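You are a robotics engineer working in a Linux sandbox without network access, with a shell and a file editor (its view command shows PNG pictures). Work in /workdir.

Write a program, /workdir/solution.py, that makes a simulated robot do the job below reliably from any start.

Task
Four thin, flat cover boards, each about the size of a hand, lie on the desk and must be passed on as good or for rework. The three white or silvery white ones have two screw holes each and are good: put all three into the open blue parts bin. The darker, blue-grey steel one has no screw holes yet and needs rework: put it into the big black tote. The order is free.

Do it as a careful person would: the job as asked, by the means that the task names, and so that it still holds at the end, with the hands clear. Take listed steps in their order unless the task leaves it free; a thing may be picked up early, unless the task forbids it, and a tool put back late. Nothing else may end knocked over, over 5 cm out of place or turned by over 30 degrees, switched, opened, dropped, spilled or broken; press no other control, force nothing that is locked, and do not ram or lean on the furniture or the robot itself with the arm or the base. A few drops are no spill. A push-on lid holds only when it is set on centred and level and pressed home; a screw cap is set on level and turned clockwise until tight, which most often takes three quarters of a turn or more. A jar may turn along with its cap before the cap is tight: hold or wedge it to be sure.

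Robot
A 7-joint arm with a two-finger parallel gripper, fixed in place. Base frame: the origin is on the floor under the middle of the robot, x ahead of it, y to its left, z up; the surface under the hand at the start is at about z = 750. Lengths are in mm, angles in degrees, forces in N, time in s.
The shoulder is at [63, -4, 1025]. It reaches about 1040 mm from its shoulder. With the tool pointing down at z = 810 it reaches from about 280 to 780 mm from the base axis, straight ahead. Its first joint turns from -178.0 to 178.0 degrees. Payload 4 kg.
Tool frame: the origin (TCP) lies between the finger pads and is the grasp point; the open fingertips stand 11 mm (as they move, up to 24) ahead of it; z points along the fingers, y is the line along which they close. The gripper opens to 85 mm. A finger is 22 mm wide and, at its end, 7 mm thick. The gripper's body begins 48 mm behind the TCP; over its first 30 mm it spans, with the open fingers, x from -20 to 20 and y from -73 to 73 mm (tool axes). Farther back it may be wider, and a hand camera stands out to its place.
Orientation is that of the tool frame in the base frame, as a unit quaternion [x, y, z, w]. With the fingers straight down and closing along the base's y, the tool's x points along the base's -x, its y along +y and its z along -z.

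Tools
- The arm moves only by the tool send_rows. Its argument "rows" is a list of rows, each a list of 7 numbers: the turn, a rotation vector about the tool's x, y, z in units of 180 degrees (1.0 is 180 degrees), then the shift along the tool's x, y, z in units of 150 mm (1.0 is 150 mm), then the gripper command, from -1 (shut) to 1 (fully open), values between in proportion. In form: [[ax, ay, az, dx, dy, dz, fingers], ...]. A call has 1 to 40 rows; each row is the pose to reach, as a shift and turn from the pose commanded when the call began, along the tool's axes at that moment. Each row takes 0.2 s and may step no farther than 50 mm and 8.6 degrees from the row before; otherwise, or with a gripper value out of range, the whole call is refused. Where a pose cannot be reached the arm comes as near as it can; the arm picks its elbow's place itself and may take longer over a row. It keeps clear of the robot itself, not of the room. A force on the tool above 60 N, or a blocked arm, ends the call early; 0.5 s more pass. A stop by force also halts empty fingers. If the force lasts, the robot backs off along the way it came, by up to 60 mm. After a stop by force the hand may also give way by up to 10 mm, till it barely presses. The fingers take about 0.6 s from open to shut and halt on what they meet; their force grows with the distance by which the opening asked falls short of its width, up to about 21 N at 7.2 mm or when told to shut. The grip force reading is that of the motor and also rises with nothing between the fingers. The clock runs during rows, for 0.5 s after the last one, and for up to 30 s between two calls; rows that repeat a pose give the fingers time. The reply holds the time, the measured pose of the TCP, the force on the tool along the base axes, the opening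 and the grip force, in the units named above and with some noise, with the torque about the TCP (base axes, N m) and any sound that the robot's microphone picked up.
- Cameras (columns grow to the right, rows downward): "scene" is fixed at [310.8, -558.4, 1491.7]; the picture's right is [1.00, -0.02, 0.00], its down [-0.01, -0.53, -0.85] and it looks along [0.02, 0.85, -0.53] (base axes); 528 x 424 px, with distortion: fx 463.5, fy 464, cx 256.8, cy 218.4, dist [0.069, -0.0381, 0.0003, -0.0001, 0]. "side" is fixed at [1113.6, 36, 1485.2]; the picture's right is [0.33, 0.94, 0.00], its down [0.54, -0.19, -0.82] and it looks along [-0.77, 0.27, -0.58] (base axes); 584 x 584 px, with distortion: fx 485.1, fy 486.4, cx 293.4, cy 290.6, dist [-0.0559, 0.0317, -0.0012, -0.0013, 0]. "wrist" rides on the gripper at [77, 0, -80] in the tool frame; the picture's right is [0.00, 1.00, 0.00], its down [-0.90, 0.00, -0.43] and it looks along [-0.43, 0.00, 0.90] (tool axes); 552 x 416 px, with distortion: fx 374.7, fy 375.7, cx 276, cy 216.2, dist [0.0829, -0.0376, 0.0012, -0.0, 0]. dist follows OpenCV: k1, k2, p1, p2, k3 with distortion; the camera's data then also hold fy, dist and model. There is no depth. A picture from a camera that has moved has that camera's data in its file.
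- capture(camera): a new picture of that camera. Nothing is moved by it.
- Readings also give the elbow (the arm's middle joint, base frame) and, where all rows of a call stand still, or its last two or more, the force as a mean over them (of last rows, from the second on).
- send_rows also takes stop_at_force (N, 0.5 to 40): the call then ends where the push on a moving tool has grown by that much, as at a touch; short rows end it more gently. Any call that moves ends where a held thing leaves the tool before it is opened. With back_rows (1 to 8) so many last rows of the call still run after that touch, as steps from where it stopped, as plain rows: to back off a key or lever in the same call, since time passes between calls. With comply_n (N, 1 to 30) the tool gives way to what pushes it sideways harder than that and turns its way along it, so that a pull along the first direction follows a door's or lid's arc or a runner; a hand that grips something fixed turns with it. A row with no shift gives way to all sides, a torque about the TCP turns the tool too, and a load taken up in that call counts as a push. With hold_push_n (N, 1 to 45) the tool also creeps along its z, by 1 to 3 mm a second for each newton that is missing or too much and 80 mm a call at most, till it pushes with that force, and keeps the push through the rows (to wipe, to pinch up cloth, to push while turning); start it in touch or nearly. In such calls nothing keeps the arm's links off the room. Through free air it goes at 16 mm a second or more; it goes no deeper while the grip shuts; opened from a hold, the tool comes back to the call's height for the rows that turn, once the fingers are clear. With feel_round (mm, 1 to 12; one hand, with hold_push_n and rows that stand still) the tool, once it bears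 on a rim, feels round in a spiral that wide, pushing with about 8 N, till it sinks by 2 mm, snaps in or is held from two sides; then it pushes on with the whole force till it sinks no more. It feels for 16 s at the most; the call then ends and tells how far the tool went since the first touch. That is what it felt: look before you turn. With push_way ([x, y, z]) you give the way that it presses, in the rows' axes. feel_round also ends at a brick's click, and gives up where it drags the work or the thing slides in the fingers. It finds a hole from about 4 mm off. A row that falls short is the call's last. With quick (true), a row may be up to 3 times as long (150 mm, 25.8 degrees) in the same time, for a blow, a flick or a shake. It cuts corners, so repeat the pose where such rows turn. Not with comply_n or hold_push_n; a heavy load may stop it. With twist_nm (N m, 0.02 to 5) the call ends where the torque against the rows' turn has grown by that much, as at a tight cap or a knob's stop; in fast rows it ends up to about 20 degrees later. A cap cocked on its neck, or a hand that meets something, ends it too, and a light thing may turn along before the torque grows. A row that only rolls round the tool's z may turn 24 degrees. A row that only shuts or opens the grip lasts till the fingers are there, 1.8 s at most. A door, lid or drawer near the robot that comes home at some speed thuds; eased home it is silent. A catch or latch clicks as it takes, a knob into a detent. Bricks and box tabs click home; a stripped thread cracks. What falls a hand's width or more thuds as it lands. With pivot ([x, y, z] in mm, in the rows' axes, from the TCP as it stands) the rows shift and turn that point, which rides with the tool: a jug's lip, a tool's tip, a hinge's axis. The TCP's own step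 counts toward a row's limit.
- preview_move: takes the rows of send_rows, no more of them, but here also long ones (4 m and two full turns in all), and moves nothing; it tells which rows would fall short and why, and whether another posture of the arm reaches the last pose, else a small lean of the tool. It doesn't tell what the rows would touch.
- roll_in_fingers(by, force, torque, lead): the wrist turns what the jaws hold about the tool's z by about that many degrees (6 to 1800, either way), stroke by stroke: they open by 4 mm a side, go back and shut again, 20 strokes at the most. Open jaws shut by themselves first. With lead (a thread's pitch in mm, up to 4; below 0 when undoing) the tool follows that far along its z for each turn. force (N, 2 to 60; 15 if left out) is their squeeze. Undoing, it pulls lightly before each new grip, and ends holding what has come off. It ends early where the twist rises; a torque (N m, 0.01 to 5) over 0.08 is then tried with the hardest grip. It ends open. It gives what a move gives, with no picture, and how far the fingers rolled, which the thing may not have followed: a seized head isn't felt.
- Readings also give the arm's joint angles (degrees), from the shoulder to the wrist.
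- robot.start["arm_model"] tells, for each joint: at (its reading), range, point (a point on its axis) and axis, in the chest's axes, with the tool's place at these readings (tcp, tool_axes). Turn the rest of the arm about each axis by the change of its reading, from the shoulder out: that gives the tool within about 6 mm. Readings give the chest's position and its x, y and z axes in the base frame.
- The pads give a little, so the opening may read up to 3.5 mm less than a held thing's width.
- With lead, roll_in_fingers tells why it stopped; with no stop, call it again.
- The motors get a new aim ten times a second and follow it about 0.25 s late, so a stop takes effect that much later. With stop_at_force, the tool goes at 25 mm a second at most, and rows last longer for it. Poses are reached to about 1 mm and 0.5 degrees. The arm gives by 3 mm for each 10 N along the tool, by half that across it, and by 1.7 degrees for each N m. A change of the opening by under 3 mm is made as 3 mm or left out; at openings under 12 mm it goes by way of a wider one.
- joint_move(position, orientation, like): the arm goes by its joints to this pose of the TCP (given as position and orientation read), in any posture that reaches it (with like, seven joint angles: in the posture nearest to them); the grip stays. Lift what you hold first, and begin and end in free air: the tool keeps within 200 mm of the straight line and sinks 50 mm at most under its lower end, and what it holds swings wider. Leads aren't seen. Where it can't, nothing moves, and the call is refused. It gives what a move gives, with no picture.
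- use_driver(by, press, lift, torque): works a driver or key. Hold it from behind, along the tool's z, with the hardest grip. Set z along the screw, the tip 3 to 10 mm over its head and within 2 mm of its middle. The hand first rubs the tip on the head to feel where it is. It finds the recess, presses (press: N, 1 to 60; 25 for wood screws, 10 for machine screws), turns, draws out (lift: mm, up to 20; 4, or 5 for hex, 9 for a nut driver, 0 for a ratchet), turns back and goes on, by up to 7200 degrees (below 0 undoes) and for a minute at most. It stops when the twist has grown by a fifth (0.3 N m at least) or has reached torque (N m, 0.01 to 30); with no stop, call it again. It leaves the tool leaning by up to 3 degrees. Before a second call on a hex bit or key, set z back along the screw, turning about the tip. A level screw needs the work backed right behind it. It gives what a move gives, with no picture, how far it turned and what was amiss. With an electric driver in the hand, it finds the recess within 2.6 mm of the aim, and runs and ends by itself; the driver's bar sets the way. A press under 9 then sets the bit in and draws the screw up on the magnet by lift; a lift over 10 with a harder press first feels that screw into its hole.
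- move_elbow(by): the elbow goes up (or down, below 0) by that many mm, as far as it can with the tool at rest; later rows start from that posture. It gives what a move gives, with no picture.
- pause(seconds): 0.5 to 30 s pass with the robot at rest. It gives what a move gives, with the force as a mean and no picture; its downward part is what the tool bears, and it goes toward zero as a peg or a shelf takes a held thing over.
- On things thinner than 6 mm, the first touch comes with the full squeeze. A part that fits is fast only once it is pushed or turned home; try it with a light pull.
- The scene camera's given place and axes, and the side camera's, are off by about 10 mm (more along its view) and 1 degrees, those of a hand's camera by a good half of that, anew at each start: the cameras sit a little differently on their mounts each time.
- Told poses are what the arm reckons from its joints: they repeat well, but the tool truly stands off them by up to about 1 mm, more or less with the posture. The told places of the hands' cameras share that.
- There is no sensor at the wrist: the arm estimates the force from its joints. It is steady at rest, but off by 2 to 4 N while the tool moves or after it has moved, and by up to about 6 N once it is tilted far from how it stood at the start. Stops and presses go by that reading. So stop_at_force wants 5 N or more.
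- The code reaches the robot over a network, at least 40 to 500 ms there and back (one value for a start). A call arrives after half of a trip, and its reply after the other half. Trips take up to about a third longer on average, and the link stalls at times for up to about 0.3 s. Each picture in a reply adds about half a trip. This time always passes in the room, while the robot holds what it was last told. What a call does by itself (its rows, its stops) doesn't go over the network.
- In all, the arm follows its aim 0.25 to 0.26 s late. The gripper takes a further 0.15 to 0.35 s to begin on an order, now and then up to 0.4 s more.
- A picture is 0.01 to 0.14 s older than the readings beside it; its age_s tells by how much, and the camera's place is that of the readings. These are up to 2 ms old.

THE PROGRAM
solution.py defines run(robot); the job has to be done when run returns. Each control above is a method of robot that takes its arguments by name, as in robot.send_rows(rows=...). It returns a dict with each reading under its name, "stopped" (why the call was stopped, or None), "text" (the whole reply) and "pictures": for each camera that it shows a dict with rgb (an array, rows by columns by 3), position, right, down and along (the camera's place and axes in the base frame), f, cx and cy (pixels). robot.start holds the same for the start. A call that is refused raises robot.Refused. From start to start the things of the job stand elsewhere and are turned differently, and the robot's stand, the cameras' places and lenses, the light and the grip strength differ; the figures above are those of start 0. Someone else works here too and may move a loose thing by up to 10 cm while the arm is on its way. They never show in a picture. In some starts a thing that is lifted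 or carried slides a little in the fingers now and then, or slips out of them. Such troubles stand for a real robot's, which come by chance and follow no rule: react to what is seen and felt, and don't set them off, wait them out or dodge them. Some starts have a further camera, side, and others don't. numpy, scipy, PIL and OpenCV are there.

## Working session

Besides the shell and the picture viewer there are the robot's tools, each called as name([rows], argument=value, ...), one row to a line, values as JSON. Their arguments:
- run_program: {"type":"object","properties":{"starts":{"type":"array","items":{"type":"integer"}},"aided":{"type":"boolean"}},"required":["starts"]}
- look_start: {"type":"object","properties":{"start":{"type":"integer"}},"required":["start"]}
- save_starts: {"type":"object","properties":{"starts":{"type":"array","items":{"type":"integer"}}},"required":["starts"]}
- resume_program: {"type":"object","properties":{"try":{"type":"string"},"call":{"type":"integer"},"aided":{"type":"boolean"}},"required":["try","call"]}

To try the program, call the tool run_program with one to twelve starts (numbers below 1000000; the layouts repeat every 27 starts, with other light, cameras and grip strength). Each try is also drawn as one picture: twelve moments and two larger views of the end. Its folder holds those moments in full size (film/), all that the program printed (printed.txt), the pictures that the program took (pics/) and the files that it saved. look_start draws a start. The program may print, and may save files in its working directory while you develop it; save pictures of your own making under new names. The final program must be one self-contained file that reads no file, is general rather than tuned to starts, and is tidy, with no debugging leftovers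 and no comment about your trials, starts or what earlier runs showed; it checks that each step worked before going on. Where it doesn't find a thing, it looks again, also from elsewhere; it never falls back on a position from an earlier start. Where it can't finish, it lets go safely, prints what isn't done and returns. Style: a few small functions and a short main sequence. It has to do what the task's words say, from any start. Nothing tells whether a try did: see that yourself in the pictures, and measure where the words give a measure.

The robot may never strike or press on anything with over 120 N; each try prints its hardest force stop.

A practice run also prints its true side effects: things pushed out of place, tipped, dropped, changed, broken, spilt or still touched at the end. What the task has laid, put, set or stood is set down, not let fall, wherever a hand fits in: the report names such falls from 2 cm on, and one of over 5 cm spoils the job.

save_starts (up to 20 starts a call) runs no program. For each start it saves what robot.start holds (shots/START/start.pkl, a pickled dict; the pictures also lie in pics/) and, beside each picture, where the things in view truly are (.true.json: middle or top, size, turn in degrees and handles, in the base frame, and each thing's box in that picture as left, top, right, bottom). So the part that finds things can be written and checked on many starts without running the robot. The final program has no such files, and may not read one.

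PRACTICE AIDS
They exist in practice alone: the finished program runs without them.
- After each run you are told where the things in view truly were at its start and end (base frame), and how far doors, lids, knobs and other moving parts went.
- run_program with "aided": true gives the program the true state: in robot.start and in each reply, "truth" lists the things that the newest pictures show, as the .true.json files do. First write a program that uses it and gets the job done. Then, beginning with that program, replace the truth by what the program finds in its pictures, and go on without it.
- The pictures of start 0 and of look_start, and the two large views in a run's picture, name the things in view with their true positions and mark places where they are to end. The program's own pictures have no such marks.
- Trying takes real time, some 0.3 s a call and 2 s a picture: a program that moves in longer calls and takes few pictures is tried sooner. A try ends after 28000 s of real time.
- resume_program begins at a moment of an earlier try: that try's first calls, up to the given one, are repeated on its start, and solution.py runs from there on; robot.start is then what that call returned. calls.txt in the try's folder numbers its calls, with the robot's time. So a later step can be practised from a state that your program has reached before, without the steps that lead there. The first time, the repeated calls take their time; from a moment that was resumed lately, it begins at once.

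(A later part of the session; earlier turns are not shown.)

run_program(starts=[135,144,139,140,141], aided=true)

```text
start 135: the program ran to its end; ended at 304 s after 117 calls; force stops 0; side effects: none; picture: runs/020_start135/film.png
truly, at the start (base frame, mm): blank cover plate middle [281.0, 260.0, 752.0], turned 72.0 degrees; cover plates bin middle [689.0, 194.0, 795.0], turned -135.0 degrees; steel blank plate middle [381.0, 467.0, 751.0], turned -134.0 degrees; black storage tote middle [39.0, 668.0, 835.0], turned -132.0 degrees; blank cover plate middle [506.0, 375.0, 752.0], turned 166.0 degrees; blank cover plate middle [408.0, 175.0, 752.0], turned -112.0 degrees; purple cordless drill direction switch middle [602.0, 45.0, 975.0], turned to 20.0 degrees (shut -20.0, open 20.0); purple cordless drill chuck middle [519.0, 114.0, 943.0], turned to -0.0 degrees (shut 0.0, open 360.0); purple cordless drill trigger middle [571.0, 71.0, 901.0], slid to -0.0 (shut 0.0, open 8.0); purple cordless drill middle [585.0, 60.0, 883.0], turned -130.0 degrees; drill battery pack middle [582.0, 61.0, 772.0], turned -130.0 degrees
truly, at the end (base frame, mm): blank cover plate middle [691.0, 195.0, 761.0], turned 45.0 degrees; cover plates bin middle [690.0, 194.0, 795.0], turned -135.0 degrees; steel blank plate middle [45.0, 663.0, 758.0], turned 137.0 degrees; black storage tote middle [39.0, 668.0, 835.0], turned -132.0 degrees; blank cover plate middle [690.0, 195.0, 756.0], turned -135.0 degrees; blank cover plate middle [691.0, 194.0, 766.0], turned -136.0 degrees; purple cordless drill chuck middle [519.0, 114.0, 943.0], turned to -0.0 degrees (shut 0.0, open 360.0); camera monitor middle [698.0, 422.0, 1000.0], turned -45.0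 degrees; heat shrink sleeve middle [241.0, 484.0, 752.0], turned -81.0 degrees; purple cordless drill direction switch middle [602.0, 45.0, 975.0], turned to 20.0 degrees (shut -20.0, open 20.0); heat shrink sleeve middle [229.0, 468.0, 752.0], turned -77.0 degrees; heat shrink sleeve middle [217.0, 452.0, 752.0], turned -73.0 degrees; heat shrink sleeve middle [205.0, 436.0, 752.0], turned -69.0 degrees; black test lead middle [230.0, 509.0, 752.0]; purple cordless drill middle [585.0, 60.0, 883.0], turned -130.0 degrees; heat shrink sleeve middle [186.0, 528.0, 752.0], turned -55.0 degrees
truly, parts that move: purple cordless drill direction switch turns from -20 (shut) to 20 (open) degrees: 20 at the start, 20 to 20 on the way, 20 at the end; purple cordless drill chuck turns from 0 (shut) to 360 (open) degrees: -0 at the start, -0 to -0 on the way, -0 at the end; purple cordless drill trigger slides from 0 (shut) to 8 (open) mm: -0 at the start, -0 to -0 on the way, -0 at the end; telephone one key slides from 0 (shut) to 3 (open) mm: -0 at the start, -0 to -0 on the way, -0 at the end; telephone four key slides from 0 (shut) to 3 (open) mm: -0 at the start, -0 to -0 on the way, -0 at the end; telephone two key slides from 0 (shut) to 3 (open) mm: -0 at the start, -0 to -0 on the way, -0 at the end; telephone seven key slides from 0 (shut) to 3 (open) mm: -0 at the start, -0 to -0 on the way, -0 at the end; telephone five key slides from 0 (shut) to 3 (open) mm: -0 at the start, -0 to -0 on the way, -0 at the end
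straight survey picks trestle put0 put-0 c0.91 pickw put0 c1.29 pickw put5 c1.29 MISSw slide pickw put9 c1.29 cpu31

start 144: the program ran to its end; ended at 241 s after 104 calls; force stops 0; side effects: none; picture: runs/020_start144/film.png
truly, at the start (base frame, mm): blank cover plate middle [293.0, 329.0, 752.0], turned -147.0 degrees; cover plates bin middle [725.0, 230.0, 795.0], turned -135.0 degrees; steel blank plate middle [420.0, 480.0, 751.0], turned 96.0 degrees; black storage tote middle [74.0, 704.0, 835.0], turned -132.0 degrees; blank cover plate middle [554.0, 369.0, 752.0], turned -78.0 degrees; blank cover plate middle [435.0, 243.0, 752.0], turned 41.0 degrees; purple cordless drill chuck middle [555.0, 150.0, 943.0], turned to -0.0 degrees (shut 0.0, open 360.0); purple cordless drill direction switch middle [638.0, 80.0, 975.0], turned to 20.0 degrees (shut -20.0, open 20.0); purple cordless drill trigger middle [607.0, 106.0, 901.0], slid to -0.0 (shut 0.0, open 8.0); purple cordless drill middle [620.0, 95.0, 883.0], turned -130.0 degrees
truly, at the end (base frame, mm): blank cover plate middle [729.0, 228.0, 761.0], turned -136.0 degrees; cover plates bin middle [725.0, 230.0, 795.0], turned -135.0 degrees; steel blank plate middle [64.0, 714.0, 758.0], turned 138.0 degrees; black storage tote middle [74.0, 704.0, 835.0], turned -132.0 degrees; blank cover plate middle [728.0, 229.0, 756.0], turned -136.0 degrees; blank cover plate middle [748.0, 208.0, 766.0], turned 44.0 degrees; purple cordless drill chuck middle [555.0, 150.0, 943.0], turned to -0.0 degrees (shut 0.0, open 360.0); camera monitor middle [734.0, 458.0, 1000.0], turned -45.0 degrees; purple cordless drill direction switch middle [638.0, 80.0, 975.0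], turned to 20.0 degrees (shut -20.0, open 20.0); heat shrink sleeve middle [276.0, 520.0, 752.0], turned -81.0 degrees; heat shrink sleeve middle [264.0, 504.0, 752.0], turned -77.0 degrees; heat shrink sleeve middle [252.0, 487.0, 752.0], turned -73.0 degrees; heat shrink sleeve middle [240.0, 471.0, 752.0], turned -69.0 degrees; black test lead middle [265.0, 544.0, 752.0]; purple cordless drill middle [620.0, 95.0, 883.0], turned -130.0 degrees; heat shrink sleeve middle [221.0, 564.0, 752.0], turned -55.0 degrees
truly, parts that move: purple cordless drill chuck turns from 0 (shut) to 360 (open) degrees: -0 at the start, -0 to -0 on the way, -0 at the end; purple cordless drill direction switch turns from -20 (shut) to 20 (open) degrees: 20 at the start, 20 to 20 on the way, 20 at the end; purple cordless drill trigger slides from 0 (shut) to 8 (open) mm: -0 at the start, -0 to -0 on the way, -0 at the end; telephone one key slides from 0 (shut) to 3 (open) mm: -0 at the start, -0 to -0 on the way, -0 at the end; telephone four key slides from 0 (shut) to 3 (open) mm: -0 at the start, -0 to -0 on the way, -0 at the end; telephone seven key slides from 0 (shut) to 3 (open) mm: -0 at the start, -0 to -0 on the way, -0 at the end; telephone two key slides from 0 (shut) to 3 (open) mm: -0 at the start, -0 to -0 on the way, -0 at the end; telephone five key slides from 0 (shut) to 3 (open) mm: -0 at the start, -0 to -0 on the way, -0 at the end
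straight straight survey picks trestle put0 put0 c0.91 pickw put4 c1.30 pickw put5 c1.26 LOST[415 269 762] pickw put10 c1.20 cpu27

start 139: the program ran to its end; ended at 254 s after 126 calls; force stops 0; side effects: none; picture: runs/020_start139/film.png
truly, at the start (base frame, mm): blank cover plate middle [293.0, 434.0, 752.0], turned 167.0 degrees; cover plates bin middle [725.0, 301.0, 795.0], turned -135.0 degrees; steel blank plate middle [433.0, 543.0, 751.0], turned 28.0 degrees; black storage tote middle [74.0, 774.0, 835.0], turned -132.0 degrees; blank cover plate middle [552.0, 486.0, 752.0], turned -19.0 degrees; blank cover plate middle [462.0, 239.0, 752.0], turned -61.0 degrees; purple cordless drill chuck middle [555.0, 221.0, 943.0], turned to -0.0 degrees (shut 0.0, open 360.0); purple cordless drill direction switch middle [638.0, 151.0, 975.0], turned to 20.0 degrees (shut -20.0, open 20.0); purple cordless drill trigger middle [607.0, 177.0, 901.0], slid to -0.0 (shut 0.0, open 8.0); purple cordless drill middle [620.0, 166.0, 883.0], turned -130.0 degrees
truly, at the end (base frame, mm): blank cover plate middle [728.0, 302.0, 756.0], turned 45.0 degrees; cover plates bin middle [725.0, 301.0, 795.0], turned -135.0 degrees; steel blank plate middle [74.0, 782.0, 758.0], turned -43.0 degrees; black storage tote middle [74.0, 774.0, 835.0], turned -132.0 degrees; blank cover plate middle [726.0, 301.0, 761.0], turned -135.0 degrees; blank cover plate middle [727.0, 300.0, 766.0], turned -136.0 degrees; purple cordless drill chuck middle [555.0, 221.0, 943.0], turned to -0.0 degrees (shut 0.0, open 360.0); camera monitor middle [734.0, 529.0, 1000.0], turned -45.0 degrees; purple cordless drill direction switch middle [638.0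, 151.0, 975.0], turned to 20.0 degrees (shut -20.0, open 20.0); heat shrink sleeve middle [276.0, 590.0, 752.0], turned -81.0 degrees; heat shrink sleeve middle [264.0, 574.0, 752.0], turned -77.0 degrees; heat shrink sleeve middle [252.0, 558.0, 752.0], turned -73.0 degrees; heat shrink sleeve middle [240.0, 542.0, 752.0], turned -69.0 degrees; purple cordless drill middle [620.0, 166.0, 883.0], turned -130.0 degrees; black test lead middle [265.0, 615.0, 752.0]; heat shrink sleeve middle [221.0, 634.0, 752.0], turned -55.0 degrees
truly, parts that move: purple cordless drill chuck turns from 0 (shut) to 360 (open) degrees: -0 at the start, -0 to -0 on the way, -0 at the end; purple cordless drill direction switch turns from -20 (shut) to 20 (open) degrees: 20 at the start, 20 to 20 on the way, 20 at the end; purple cordless drill trigger slides from 0 (shut) to 8 (open) mm: -0 at the start, -0 to -0 on the way, -0 at the end; telephone one key slides from 0 (shut) to 3 (open) mm: -0 at the start, -0 to -0 on the way, -0 at the end; telephone four key slides from 0 (shut) to 3 (open) mm: -0 at the start, -0 to -0 on the way, -0 at the end; telephone seven key slides from 0 (shut) to 3 (open) mm: -0 at the start, -0 to -0 on the way, -0 at the end; stubby impact driver chuck turns from 0 (shut) to 360 (open) degrees: -0 at the start, -0 to -0 on the way, -0 at the end; monitor power key slides from 0 (shut) to 3 (open) mm: -0 at the start, -0 to -0 on the way, -0 at the end
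survey picks trestle put0 put8 c0.91 pickw put1 c1.31 pickw put5 c1.27 slide pickw LOST[392 301 800] NOPUT pickw put10 c1.21 cpu33

start 140: the program ran to its end; ended at 237 s after 118 calls; force stops 0; side effects: none; picture: runs/020_start140/film.png
truly, at the start (base frame, mm): blank cover plate middle [215.0, 339.0, 752.0], turned -177.0 degrees; cover plates bin middle [654.0, 230.0, 795.0], turned -135.0 degrees; steel blank plate middle [346.0, 463.0, 751.0], turned -178.0 degrees; black storage tote middle [3.0, 704.0, 835.0], turned -132.0 degrees; blank cover plate middle [496.0, 398.0, 752.0], turned -174.0 degrees; blank cover plate middle [382.0, 310.0, 752.0], turned -53.0 degrees; purple cordless drill chuck middle [484.0, 150.0, 943.0], turned to -0.0 degrees (shut 0.0, open 360.0); purple cordless drill direction switch middle [567.0, 80.0, 975.0], turned to 20.0 degrees (shut -20.0, open 20.0); purple cordless drill middle [549.0, 95.0, 883.0], turned -130.0 degrees
truly, at the end (base frame, mm): blank cover plate middle [655.0, 227.0, 766.0], turned -136.0 degrees; cover plates bin middle [654.0, 230.0, 795.0], turned -135.0 degrees; steel blank plate middle [-7.0, 711.0, 758.0], turned -43.0 degrees; black storage tote middle [3.0, 704.0, 835.0], turned -132.0 degrees; blank cover plate middle [654.0, 228.0, 761.0], turned -135.0 degrees; blank cover plate middle [657.0, 227.0, 756.0], turned -135.0 degrees; purple cordless drill chuck middle [484.0, 150.0, 943.0], turned to -0.0 degrees (shut 0.0, open 360.0); camera monitor middle [663.0, 458.0, 1000.0], turned -45.0 degrees; purple cordless drill direction switch middle [567.0, 80.0, 975.0], turned to 20.0 degrees (shut -20.0, open 20.0); heat shrink sleeve middle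 [206.0, 520.0, 752.0], turned -81.0 degrees; heat shrink sleeve middle [194.0, 503.0, 752.0], turned -77.0 degrees; heat shrink sleeve middle [182.0, 487.0, 752.0], turned -73.0 degrees; heat shrink sleeve middle [170.0, 471.0, 752.0], turned -69.0 degrees; purple cordless drill middle [549.0, 95.0, 883.0], turned -130.0 degrees; black test lead middle [195.0, 544.0, 752.0]; heat shrink sleeve middle [151.0, 564.0, 752.0], turned -55.0 degrees
truly, parts that move: purple cordless drill chuck turns from 0 (shut) to 360 (open) degrees: -0 at the start, -0 to -0 on the way, -0 at the end; purple cordless drill direction switch turns from -20 (shut) to 20 (open) degrees: 20 at the start, 20 to 20 on the way, 20 at the end; telephone one key slides from 0 (shut) to 3 (open) mm: -0 at the start, -0 to -0 on the way, -0 at the end; telephone two key slides from 0 (shut) to 3 (open) mm: -0 at the start, -0 to -0 on the way, -0 at the end; telephone five key slides from 0 (shut) to 3 (open) mm: -0 at the start, -0 to -0 on the way, -0 at the end; telephone three key slides from 0 (shut) to 3 (open) mm: -0 at the start, -0 to -0 on the way, -0 at the end; telephone six key slides from 0 (shut) to 3 (open) mm: -0 at the start, -0 to -0 on the way, -0 at the end; telephone nine key slides from 0 (shut) to 3 (open) mm: -0 at the start, -0 to -0 on the way, -0 at the end
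straight survey straight picks trestle put0 put0 c0.88 pickw put0 c1.31 pickw put6 c1.30 LOST[214 371 765] pickw LOST[407 363 954] NOPUT pickw put11 c1.31 cpu29

start 141: the program ran to its end; ended at 352 s after 165 calls; force stops 0; side effects: none; picture: runs/020_start141/film.png
truly, at the start (base frame, mm): blank cover plate middle [350.0, 441.0, 752.0], turned 157.0 degrees; cover plates bin middle [725.0, 301.0, 795.0], turned -135.0 degrees; steel blank plate middle [430.0, 584.0, 751.0], turned -145.0 degrees; black storage tote middle [74.0, 774.0, 835.0], turned -132.0 degrees; blank cover plate middle [567.0, 420.0, 752.0], turned 128.0 degrees; blank cover plate middle [468.0, 311.0, 752.0], turned -43.0 degrees; purple cordless drill chuck middle [555.0, 221.0, 943.0], turned to -0.0 degrees (shut 0.0, open 360.0); purple cordless drill direction switch middle [638.0, 151.0, 975.0], turned to 20.0 degrees (shut -20.0, open 20.0); purple cordless drill trigger middle [607.0, 177.0, 901.0], slid to -0.0 (shut 0.0, open 8.0); purple cordless drill middle [620.0, 166.0, 883.0], turned -130.0 degrees; drill battery pack middle [618.0, 168.0, 772.0], turned -130.0 degrees
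truly, at the end (base frame, mm): blank cover plate middle [728.0, 295.0, 756.0], turned 44.0 degrees; cover plates bin middle [725.0, 301.0, 795.0], turned -135.0 degrees; steel blank plate middle [750.0, 312.0, 760.0], turned 40.0 degrees; black storage tote middle [74.0, 774.0, 835.0], turned -132.0 degrees; blank cover plate middle [727.0, 297.0, 769.0], turned 45.0 degrees; blank cover plate middle [730.0, 297.0, 764.0], turned -135.0 degrees; purple cordless drill direction switch middle [638.0, 151.0, 975.0], turned to 20.0 degrees (shut -20.0, open 20.0); purple cordless drill chuck middle [555.0, 221.0, 943.0], turned to -0.0 degrees (shut 0.0, open 360.0); purple cordless drill middle [620.0, 166.0, 883.0], turned -130.0 degrees; camera monitor middle [734.0, 529.0, 1000.0], turned -45.0 degrees; drill battery pack middle [618.0, 168.0, 772.0], turned -130.0 degrees; stubby impact driver chuck middle [969.0, 122.0, 943.0], turned to -0.0 degrees (shut 0.0, open 360.0); monitor power key middle [951.0, 279.0, 833.0], slid to -0.0 (shut 0.0, open 3.0); bit wallet middle [898.0, 149.0, 761.0], turned -127.0 degrees; black tape roll middle [757.0, 7.0, 765.0], turned -135.0 degrees; stubby impact driver middle [1028.0, 81.0, 883.0], turned -125.0 degrees
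truly, parts that move: purple cordless drill chuck turns from 0 (shut) to 360 (open) degrees: -0 at the start, -0 to -0 on the way, -0 at the end; purple cordless drill direction switch turns from -20 (shut) to 20 (open) degrees: 20 at the start, 20 to 20 on the way, 20 at the end; purple cordless drill trigger slides from 0 (shut) to 8 (open) mm: -0 at the start, -0 to -0 on the way, -0 at the end; telephone one key slides from 0 (shut) to 3 (open) mm: -0 at the start, -0 to -0 on the way, -0 at the end; telephone four key slides from 0 (shut) to 3 (open) mm: -0 at the start, -0 to -0 on the way, -0 at the end; telephone seven key slides from 0 (shut) to 3 (open) mm: -0 at the start, -0 to -0 on the way, -0 at the end; telephone two key slides from 0 (shut) to 3 (open) mm: -0 at the start, -0 to -0 on the way, -0 at the end; telephone star key slides from 0 (shut) to 3 (open) mm: -0 at the start, -0 to -0 on the way, -0 at the end
Not done: 1 board(s) not seen into the tote.
survey picks trestle put0 LOST[303 495 881] NOPUT MISSw MISSw pickw put1 c0.52 pickw LOST[492 410 898] NOPUT pickw put8 c1.14 slide pickw put13 c1.22 cpu49
```

```bash
cd /workdir && ls && wc -l src/* && cat runs/020_start141/trace.txt | head -150
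```

```text
br.py
build.sh
cal.py
cal2.py
explore_lib.py
final.py
fing.py
geo.py
keep_dev1.py
layout.py
mont.py
motion_lib.py
ov.py
pics
runs
shots
showlog.py
solution.py
src
start0
sub.py
summ.py
t1.py
t2.py
t3.py
t4.py
tb.py
tint.py
tp.py
tq.py
v
vp.py
   98 src/a_head.py
  349 src/b_see.py
   58 src/c_arm.py
  190 src/d_plan.py
  279 src/e_job.py
   30 src/gather.py
   56 src/z_dev.py
 1060 total
   go 1 [393 240 1110 180 0.00] -> [393 240 1110] [-0.10 0.00 0.00] 85 0.10 1.10 
   go 1 [48 504 1110 91 -35] -> [48 504 1110] [3.2 -1.70 1.50] 85 0.00 5.4 
look 0 [] [0.00 0.00 0.00 0.00 0.00 0.00]
   go 1 [287 451 1110 63 -35] -> [287 451 1110] [0.50 -0.40 1.50] 85 0.00 9.3 
look 1 [w(572,420,38 s1.20) w(354,441,67 s1.18) s(434,585,35 s0.65)] [0.00 0.64 5.5 0.11 0.19 -0.03]
   go 1 [472 292 1110 35 -35] -> [472 291 1110] [2.1 -2.3 1.60] 85 0.10 13.2 
look 2 [w(470,310,47 s1.27) w(568,419,38 s1.22) s(433,579,35 s0.78)] [-0.08 2.6 2.7 0.48 0.23 -0.14]
  locate drill [(630,168) 194 0.25]
   go 1 [582 154 1122 16.4 -30] -> [582 154 1122] [1.50 -2.8 1.50] 85 0.00 18.4 
look 3 [w(564,417,38 s1.19)] [-0.06 3.2 2.7 0.43 0.24 -0.15]
  locate drill [(616,165) 139 0.41]
   go 1 [596 118 1122 67 -30] -> [595 118 1122] [2.1 -0.90 2.1] 85 0.10 22.7 
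look 4 [w(566,413,38 s1.18) w(467,306,47 s1.06) w(706,126,43 s0.65)] [0.10 6.2 1.09 -0.32 0.29 -0.11]
  locate drill [(617,163) 140 0.44]
inspect drill [(630,168) 194 0.25] drill[(617,163) 140]
  locate bin [(738,308) 138 0.44]
   go 1 [648 267 1130 24.4 -35] -> [649 267 1131] [2.4 -2.3 1.90] 85 0.00 28.4 
look 5 [] [0.10 6.2 1.09 -0.32 0.29 -0.11]
  locate bin [(727,297) 134 0.61]
inspect bin [(738,308) 138 0.44] bin[(727,297) 134]
  locate tote [(128,763) 49 0.33]
   go 1 [118 653 1200 85 -35] -> [119 654 1200] [2.5 -1.00 1.00] 85 0.00 36 
look 6 [] [0.10 6.2 1.09 -0.32 0.29 -0.11]
  locate tote [(73,773) 48 0.57]
inspect tote [(128,763) 49 0.33] tote[(73,773) 48]
   go 1 [360 453 1128 170 -10.0] -> [362 454 1127] [0.10 -0.80 0.10] 85 0.10 42 
look 7 [w(468,310,47 s1.21) w(350,439,67 s1.18) w(567,419,38 s1.17) s(430,583,35 s0.67)] [0.18 5.0 0.79 -0.19 0.30 -0.12]
  locate drill [(619,162) 140 0.46]
  locate bin [(726,297) 134 0.63]
  locate tote [(73,773) 48 0.59]
  locate monitor [(742,489) 45 0.58]
  berth [[704 320 770 -46 0.00] 16.0]
  berth [[728 295 770 -46 0.00] 13.5]
  berth [[698 325 770 -46 0.00] 16.0]
  berth [[733 290 770 -46 0.00] 7.2]
  berth [[712 311 770 -46 0.00] 16.0]
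  berth [[723 300 770 -46 0.00] 15.6]
  berth [[49 795 773 -42 0.00] 21.8]
  berth [[72 775 773 138 0.00] 11.8]
  berth [[44 800 773 -42 0.00] 23.4]
  berth [[66 780 773 138 0.00] 5.0]
  berth [[88 760 773 138 0.00] 20.5]
  berth [[81 767 773 138 0.00] 22.0]
survey True drill[(619,162) 140] bin[(726,297) 134] tote[(73,773) 48] monitor[(742,489) 45]
   go 3 [433 414 1075 48 -25.0] -> [432 414 1075] [1.90 -1.70 0.70] 85 0.00 51 
look 8 [w(468,309,47 s1.28) w(567,418,38 s1.21) w(349,439,67 s1.19) s(429,584,35 s0.67)] [-0.12 4.6 0.77 -0.14 0.27 -0.13]
face_down False -0.09 (429,584)
   go 3 [403 566 920 35 0.00] -> [402 565 919] [1.40 -1.70 -0.20] 80 0.00 55 
track 9 s(429,584,35 s0.67) -> s(430,583,35 s0.63) [-0.12 4.6 0.77 -0.14 0.27 -0.13]
   go 1 [404 564 788 35 0.00] -> [404 564 789] [1.70 -1.00 0.90] 80 0.00 58 
track 10 s(430,583,35 s0.63) -> s(430,582,35 s0.53) [-0.12 4.6 0.77 -0.14 0.27 -0.13]
   go 1 [403 564 780 35 0.00] -> [403 564 779] [1.30 -0.20 0.80] 80 0.00 60 
   go 1 [403 564 756 35 0.00] -> [403 564 762] [0.80 -0.80 3.6] 80 0.90 62 stopped in row 7: the force on the tool changed by as much as was aske
   go 1 [403 564 764 35 0.00] -> [404 564 766] [0.60 -1.10 4.5] 70 19.8 64 
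   go 1 [403 564 795 35 0.00] -> [403 563 792] [1.10 -0.30 -1.80] 70 19.8 65 
pick True grip(s(430,582,35 s0.53) f0 o32 w80 m50)
trestle [301 460 771 -23.3 0.00]
   go 3 [301 460 796 -23.3 0.00] -> [300 461 796] [0.90 -0.20 -2.3] 70 19.7 68 
   go 1 [301 460 796 -23.3 0.00] -> [301 460 796] [0.40 -0.70 -1.60] 70 19.1 69 
   go 1 [301 460 764 -23.3 0.00] -> [300 460 771] [1.00 -1.00 -0.30] 70 20.0 72 stopped in row 9: the force on the tool changed by as much as was aske
   go 1 [300 460 771 -23.3 0.00] -> [300 460 771] [1.10 -0.80 0.80] 79 0.10 73 
put True [301 460 771 -23.3 0.00] [300 460 771]
   go 1 [300 460 756 -23.3 0.00] -> [301 460 763] [0.70 -0.80 3.4] 79 0.40 75 stopped in row 4: the force on the tool changed by as much as was aske
   go 1 [301 460 765 -23.3 0.00] -> [301 459 766] [0.80 -2.4 4.0] 70 20.0 77 
   go 1 [301 460 795 -23.3 0.00] -> [300 461 793] [0.00 -0.50 -1.70] 70 20.0 78 
  berth [[49 795 773 -42 0.00] 21.8]
   go 4 [49 795 980 -42 0.00] -> [303 495 881] [0.60 -0.40 0.80] 58 0.10 80 stopped in row 4: the held thing left the tool; the commanded pose is 
   TEXT [82 44 33 79 -24.6 64 -69] [stopped in row 4: the held thing left the tool; the commanded pose is now the measured one]
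put False [49 795 773 -42 0.00] [303 495 881]
   go 3 [303 495 1060 -23.3 0.00] -> [303 494 1060] [2.5 -1.00 0.80] 58 0.00 82 
   go 3 [401 391 1075 49 -25.0] -> [401 391 1076] [-0.10 -1.50 0.90] 85 0.00 85 
look 11 [w(467,310,47 s1.32) w(567,419,38 s1.22) w(350,440,67 s0.69)] [-0.08 4.6 0.81 -0.15 0.28 -0.13]
   go 3 [337 411 920 67 0.00] -> [336 410 919] [1.80 -1.30 0.70] 80 0.00 89 
track 12 w(350,440,67 s0.69) -> w(351,439,66 s0.43) [-0.08 4.6 0.81 -0.15 0.28 -0.13]
   go 1 [338 410 788 66 0.00] -> [339 411 788] [1.60 -1.10 1.80] 80 0.10 92 
track 13 w(351,439,66 s0.43) -> w(351,438,66 s0.34) [-0.08 4.6 0.81 -0.15 0.28 -0.13]
   go 1 [338 409 780 66 0.00] -> [339 410 781] [1.50 -1.50 1.70] 80 0.00 94 
   go 1 [338 409 756 66 0.00] -> [338 410 769] [1.80 -1.30 2.2] 81 0.60 96 stopped in row 6: the force on the tool changed by as much as was aske
   go 1 [338 410 756 66 0.00] -> [337 410 768] [0.20 -0.20 2.8] 82 1.60 97 stopped in row 4: the force on the tool changed by as much as was aske
   go 1 [337 410 756 66 0.00] -> [337 412 766] [1.90 -2.8 5.3] 83 2.6 99 stopped in row 4: the force on the tool changed by as much as was aske
   go 1 [337 412 767 66 0.00] -> [341 412 774] [5.1 -4.4 16.1] 66 14.9 100 
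   go 1 [337 412 776 66 0.00] -> [332 413 769] [0.00 -1.90 4.1] 81 1.90 102 
pick False grip(w(351,438,66 s0.34) f0 o32 w80 m51)
   go 1 [337 412 801 66 0.00] -> [337 412 799] [0.30 -0.20 -0.10] 80 0.10 104 
   go 3 [337 412 1060 66 0.00] -> [336 413 1060] [0.80 0.20 -0.50] 80 0.10 106 
   go 3 [438 367 1075 44 -25.0] -> [439 367 1075] [1.50 -1.00 -0.10] 85 0.10 108 
look 14 [w(467,309,47 s1.30) w(567,419,38 s1.21) w(347,443,65 s1.03)] [-0.06 4.7 0.85 -0.15 0.28 -0.13]
   go 3 [360 472 920 65 0.00] -> [360 472 919] [1.80 -0.30 0.80] 80 0.00 112 
track 15 w(347,443,65 s1.03) -> w(347,442,65 s0.84) [-0.17 4.4 0.84 -0.12 0.26 -0.13]
   go 1 [361 471 788 65 0.00] -> [361 471 789] [1.80 -0.50 0.40] 80 0.10 115 
track 16 w(347,442,65 s0.84) -> w(348,442,65 s0.30) [-0.17 4.4 0.84 -0.12 0.26 -0.13]
   go 1 [361 471 780 65 0.00] -> [361 471 779] [-0.40 -1.20 1.90] 80 0.10 117 
   go 1 [361 471 756 65 0.00] -> [362 471 770] [0.50 -2.2 3.0] 80 0.40 119 stopped in row 5: the force on the tool changed by as much as was aske
   go 1 [362 471 756 65 0.00] -> [361 471 768] [0.00 -0.80 3.8] 82 0.90 121 stopped in row 4: the force on the tool changed by as much as was aske
   go 1 [361 471 756 65 0.00] -> [360 473 765] [1.10 -2.5 5.7] 83 2.5 122 stopped in row 4: the force on the tool changed by as much as was aske
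   go 1 [360 473 767 65 0.00] -> [364 473 774] [4.0 -3.7 15.9] 66 15.6 124 
   go 1 [360 473 776 65 0.00] -> [356 473 769] [1.00 -0.60 5.4] 82 2.1 126 
pick False grip(w(348,442,65 s0.30) f0 o-32 w80 m43)
   go 1 [360 473 801 65 0.00] -> [360 472 799] [1.70 -1.40 -1.60] 80 0.10 128 
   go 3 [360 473 1060 65 0.00] -> [361 472 1060] [0.30 -1.70 0.40] 80 0.00 130 
   go 3 [437 368 1075 44 -25.0] -> [437 368 1075] [2.3 -1.40 1.60] 85 0.10 132 
look 17 [w(468,309,47 s1.31) w(567,418,38 s1.22) w(338,446,67 s1.15)] [-0.15 4.4 0.88 -0.12 0.27 -0.13]
   go 3 [323 409 920 67 0.00] -> [323 409 920] [1.30 -1.30 1.60] 80 0.10 136 
track 18 w(338,446,67 s1.15) -> w(339,446,66 s0.32) [-0.15 4.4 0.88 -0.12 0.27 -0.13]
   go 1 [323 409 788 66 0.00] -> [323 410 788] [1.30 -1.50 0.60] 80 0.20 139 
track 19 w(339,446,66 s0.32) -> w(339,445,67 s0.44) [-0.15 4.4 0.88 -0.12 0.27 -0.13]
   go 1 [324 408 780 67 0.00] -> [324 408 780] [1.60 -0.90 1.00] 80 0.10 141 
   go 1 [324 408 756 67 0.00] -> [324 408 763] [0.70 -1.50 2.9] 80 0.30 143 stopped in row 7: the force on the tool changed by as much as was aske
   go 1 [324 408 764 67 0.00] -> [324 409 766] [-0.30 -1.80 3.9] 70 19.3 145 
   go 1 [324 408 795 67 0.00] -> [324 408 793] [1.70 -1.60 -3.1] 70 19.4 146 
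pick True grip(w(339,445,67 s0.44) f0 o40 w80 m43)
  berth [[698 325 770 -46 0.00] 16.0]
   go 4 [698 325 900 -46 0.00] -> [698 325 900] [0.50 -1.30 -0.40] 70 19.7 153 
   go 1 [698 325 795 -46 0.00] -> [698 326 796] [1.40 -1.10 -1.30] 70 19.6 158 
   go 1 [698 325 763 -46 0.00] -> [698 325 771] [1.00 -1.60 -0.10] 70 20.2 161 stopped in row 9: the force on the tool changed by as much as was aske
   go 1 [698 325 771 -46 0.00] -> [699 325 771] [0.70 -1.10 0.50] 78 0.00 163 
put True [698 325 770 -46 0.00] [699 325 771]
   go 1 [698 325 796 -46 0.00] -> [698 325 796] [1.70 -0.80 1.00] 78 0.00 164 
   go 3 [698 325 980 -46 0.00] -> [699 325 979] [0.50 -1.40 0.90] 78 0.00 166 
check 20 w(726,297,-46 s0.00) 759 -> w(727,294,-46 s0.52)
   go 3 [698 325 1060 -46 0.00] -> [698 324 1059] [1.90 -0.30 2.3] 78 0.10 168 
   go 3 [492 344 1075 39 -25.0] -> [492 344 1075] [2.1 -1.90 1.20] 85 0.10 172 
look 21 [w(467,310,47 s1.25) w(567,419,38 s1.23)] [-0.13 4.4 0.91 -0.13 0.27 -0.13]
   go 3 [489 333 920 47 0.00] -> [489 333 920] [0.80 -0.10 0.50] 80 0.10 175 
track 22 w(467,310,47 s1.25) -> w(467,309,47 s0.99) [-0.26 4.3 0.88 -0.11 0.25 -0.13]
   go 1 [489 332 788 47 0.00] -> [489 332 788] [1.40 -0.20 2.7] 80 0.10 178 
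track 23 w(467,309,47 s0.99) -> w(466,308,46 s0.50) [-0.26 4.3 0.88 -0.11 0.25 -0.13]
   go 1 [489 331 780 46 0.00] -> [488 331 780] [0.10 -0.20 2.1] 80 0.00 180 
   go 1 [489 331 756 46 0.00] -> [488 331 763] [1.10 -0.90 2.9] 80 0.20 182 stopped in row 8: the force on the tool changed by as much as was aske
   go 1 [488 331 764 46 0.00] -> [490 331 766] [1.70 -2.2 5.7] 70 20.2 184 
   go 1 [488 331 795 46 0.00] -> [487 331 793] [1.60 0.30 -0.90] 70 19.7 186 
pick True grip(w(466,308,46 s0.50) f0 o-32 w80 m22)
  berth [[728 295 770 -46 0.00] 13.5]
   go 4 [728 295 900 -46 0.00] -> [492 410 898] [1.10 -0.50 1.10] 58 0.10 188 stopped in row 5: the held thing left the tool; the commanded pose is 
   TEXT [50 46 15.0 65 -11.3 70 9.6] [stopped in row 5: the held thing left the tool; the commanded pose is now the measured one]
put False [728 295 770 -46 0.00] [492 410 898]
   go 3 [492 410 1060 46 0.00] -> [492 410 1061] [0.70 -0.10 0.00] 58 0.00 190 
   go 3 [505 393 1075 41 -25.0] -> [505 393 1074] [1.80 -2.0 0.90] 85 0.10 191 
look 24 [w(471,348,46 s1.19) w(567,419,38 s1.14)] [-0.25 4.3 0.92 -0.11 0.26 -0.13]
   go 3 [449 324 920 46 0.00] -> [449 324 920] [2.1 -0.40 1.90] 80 0.20 195 
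track 25 w(471,348,46 s1.19) -> w(471,347,46 s1.32) [-0.28 4.0 0.87 -0.08 0.25 -0.13]
   go 1 [449 324 788 46 0.00] -> [449 325 788] [0.70 -0.60 1.00] 80 0.00 198 
track 26 w(471,347,46 s1.32) -> w(471,347,46 s0.75) [-0.28 4.0 0.87 -0.08 0.25 -0.13]
   go 1 [449 324 780 46 0.00] -> [450 324 780] [0.30 -1.70 2.1] 80 0.00 200 
   go 1 [449 324 756 46 0.00] -> [449 323 763] [0.30 -0.80 3.5] 80 0.30 202 stopped in row 8: the force on the tool changed by as much as was aske
   go 1 [449 323 764 46 0.00] -> [450 324 766] [-0.40 0.10 4.8] 70 19.9 204 
   go 1 [449 323 795 46 0.00] -> [448 322 792] [0.70 -1.80 -0.40] 70 19.9 206 
pick True grip(w(471,347,46 s0.75) f0 o32 w80 m32)
  berth [[704 320 770 -46 0.00] 16.0]
   go 4 [704 320 900 -46 0.00] -> [704 320 899] [1.40 -1.00 1.10] 70 19.8 211 
```

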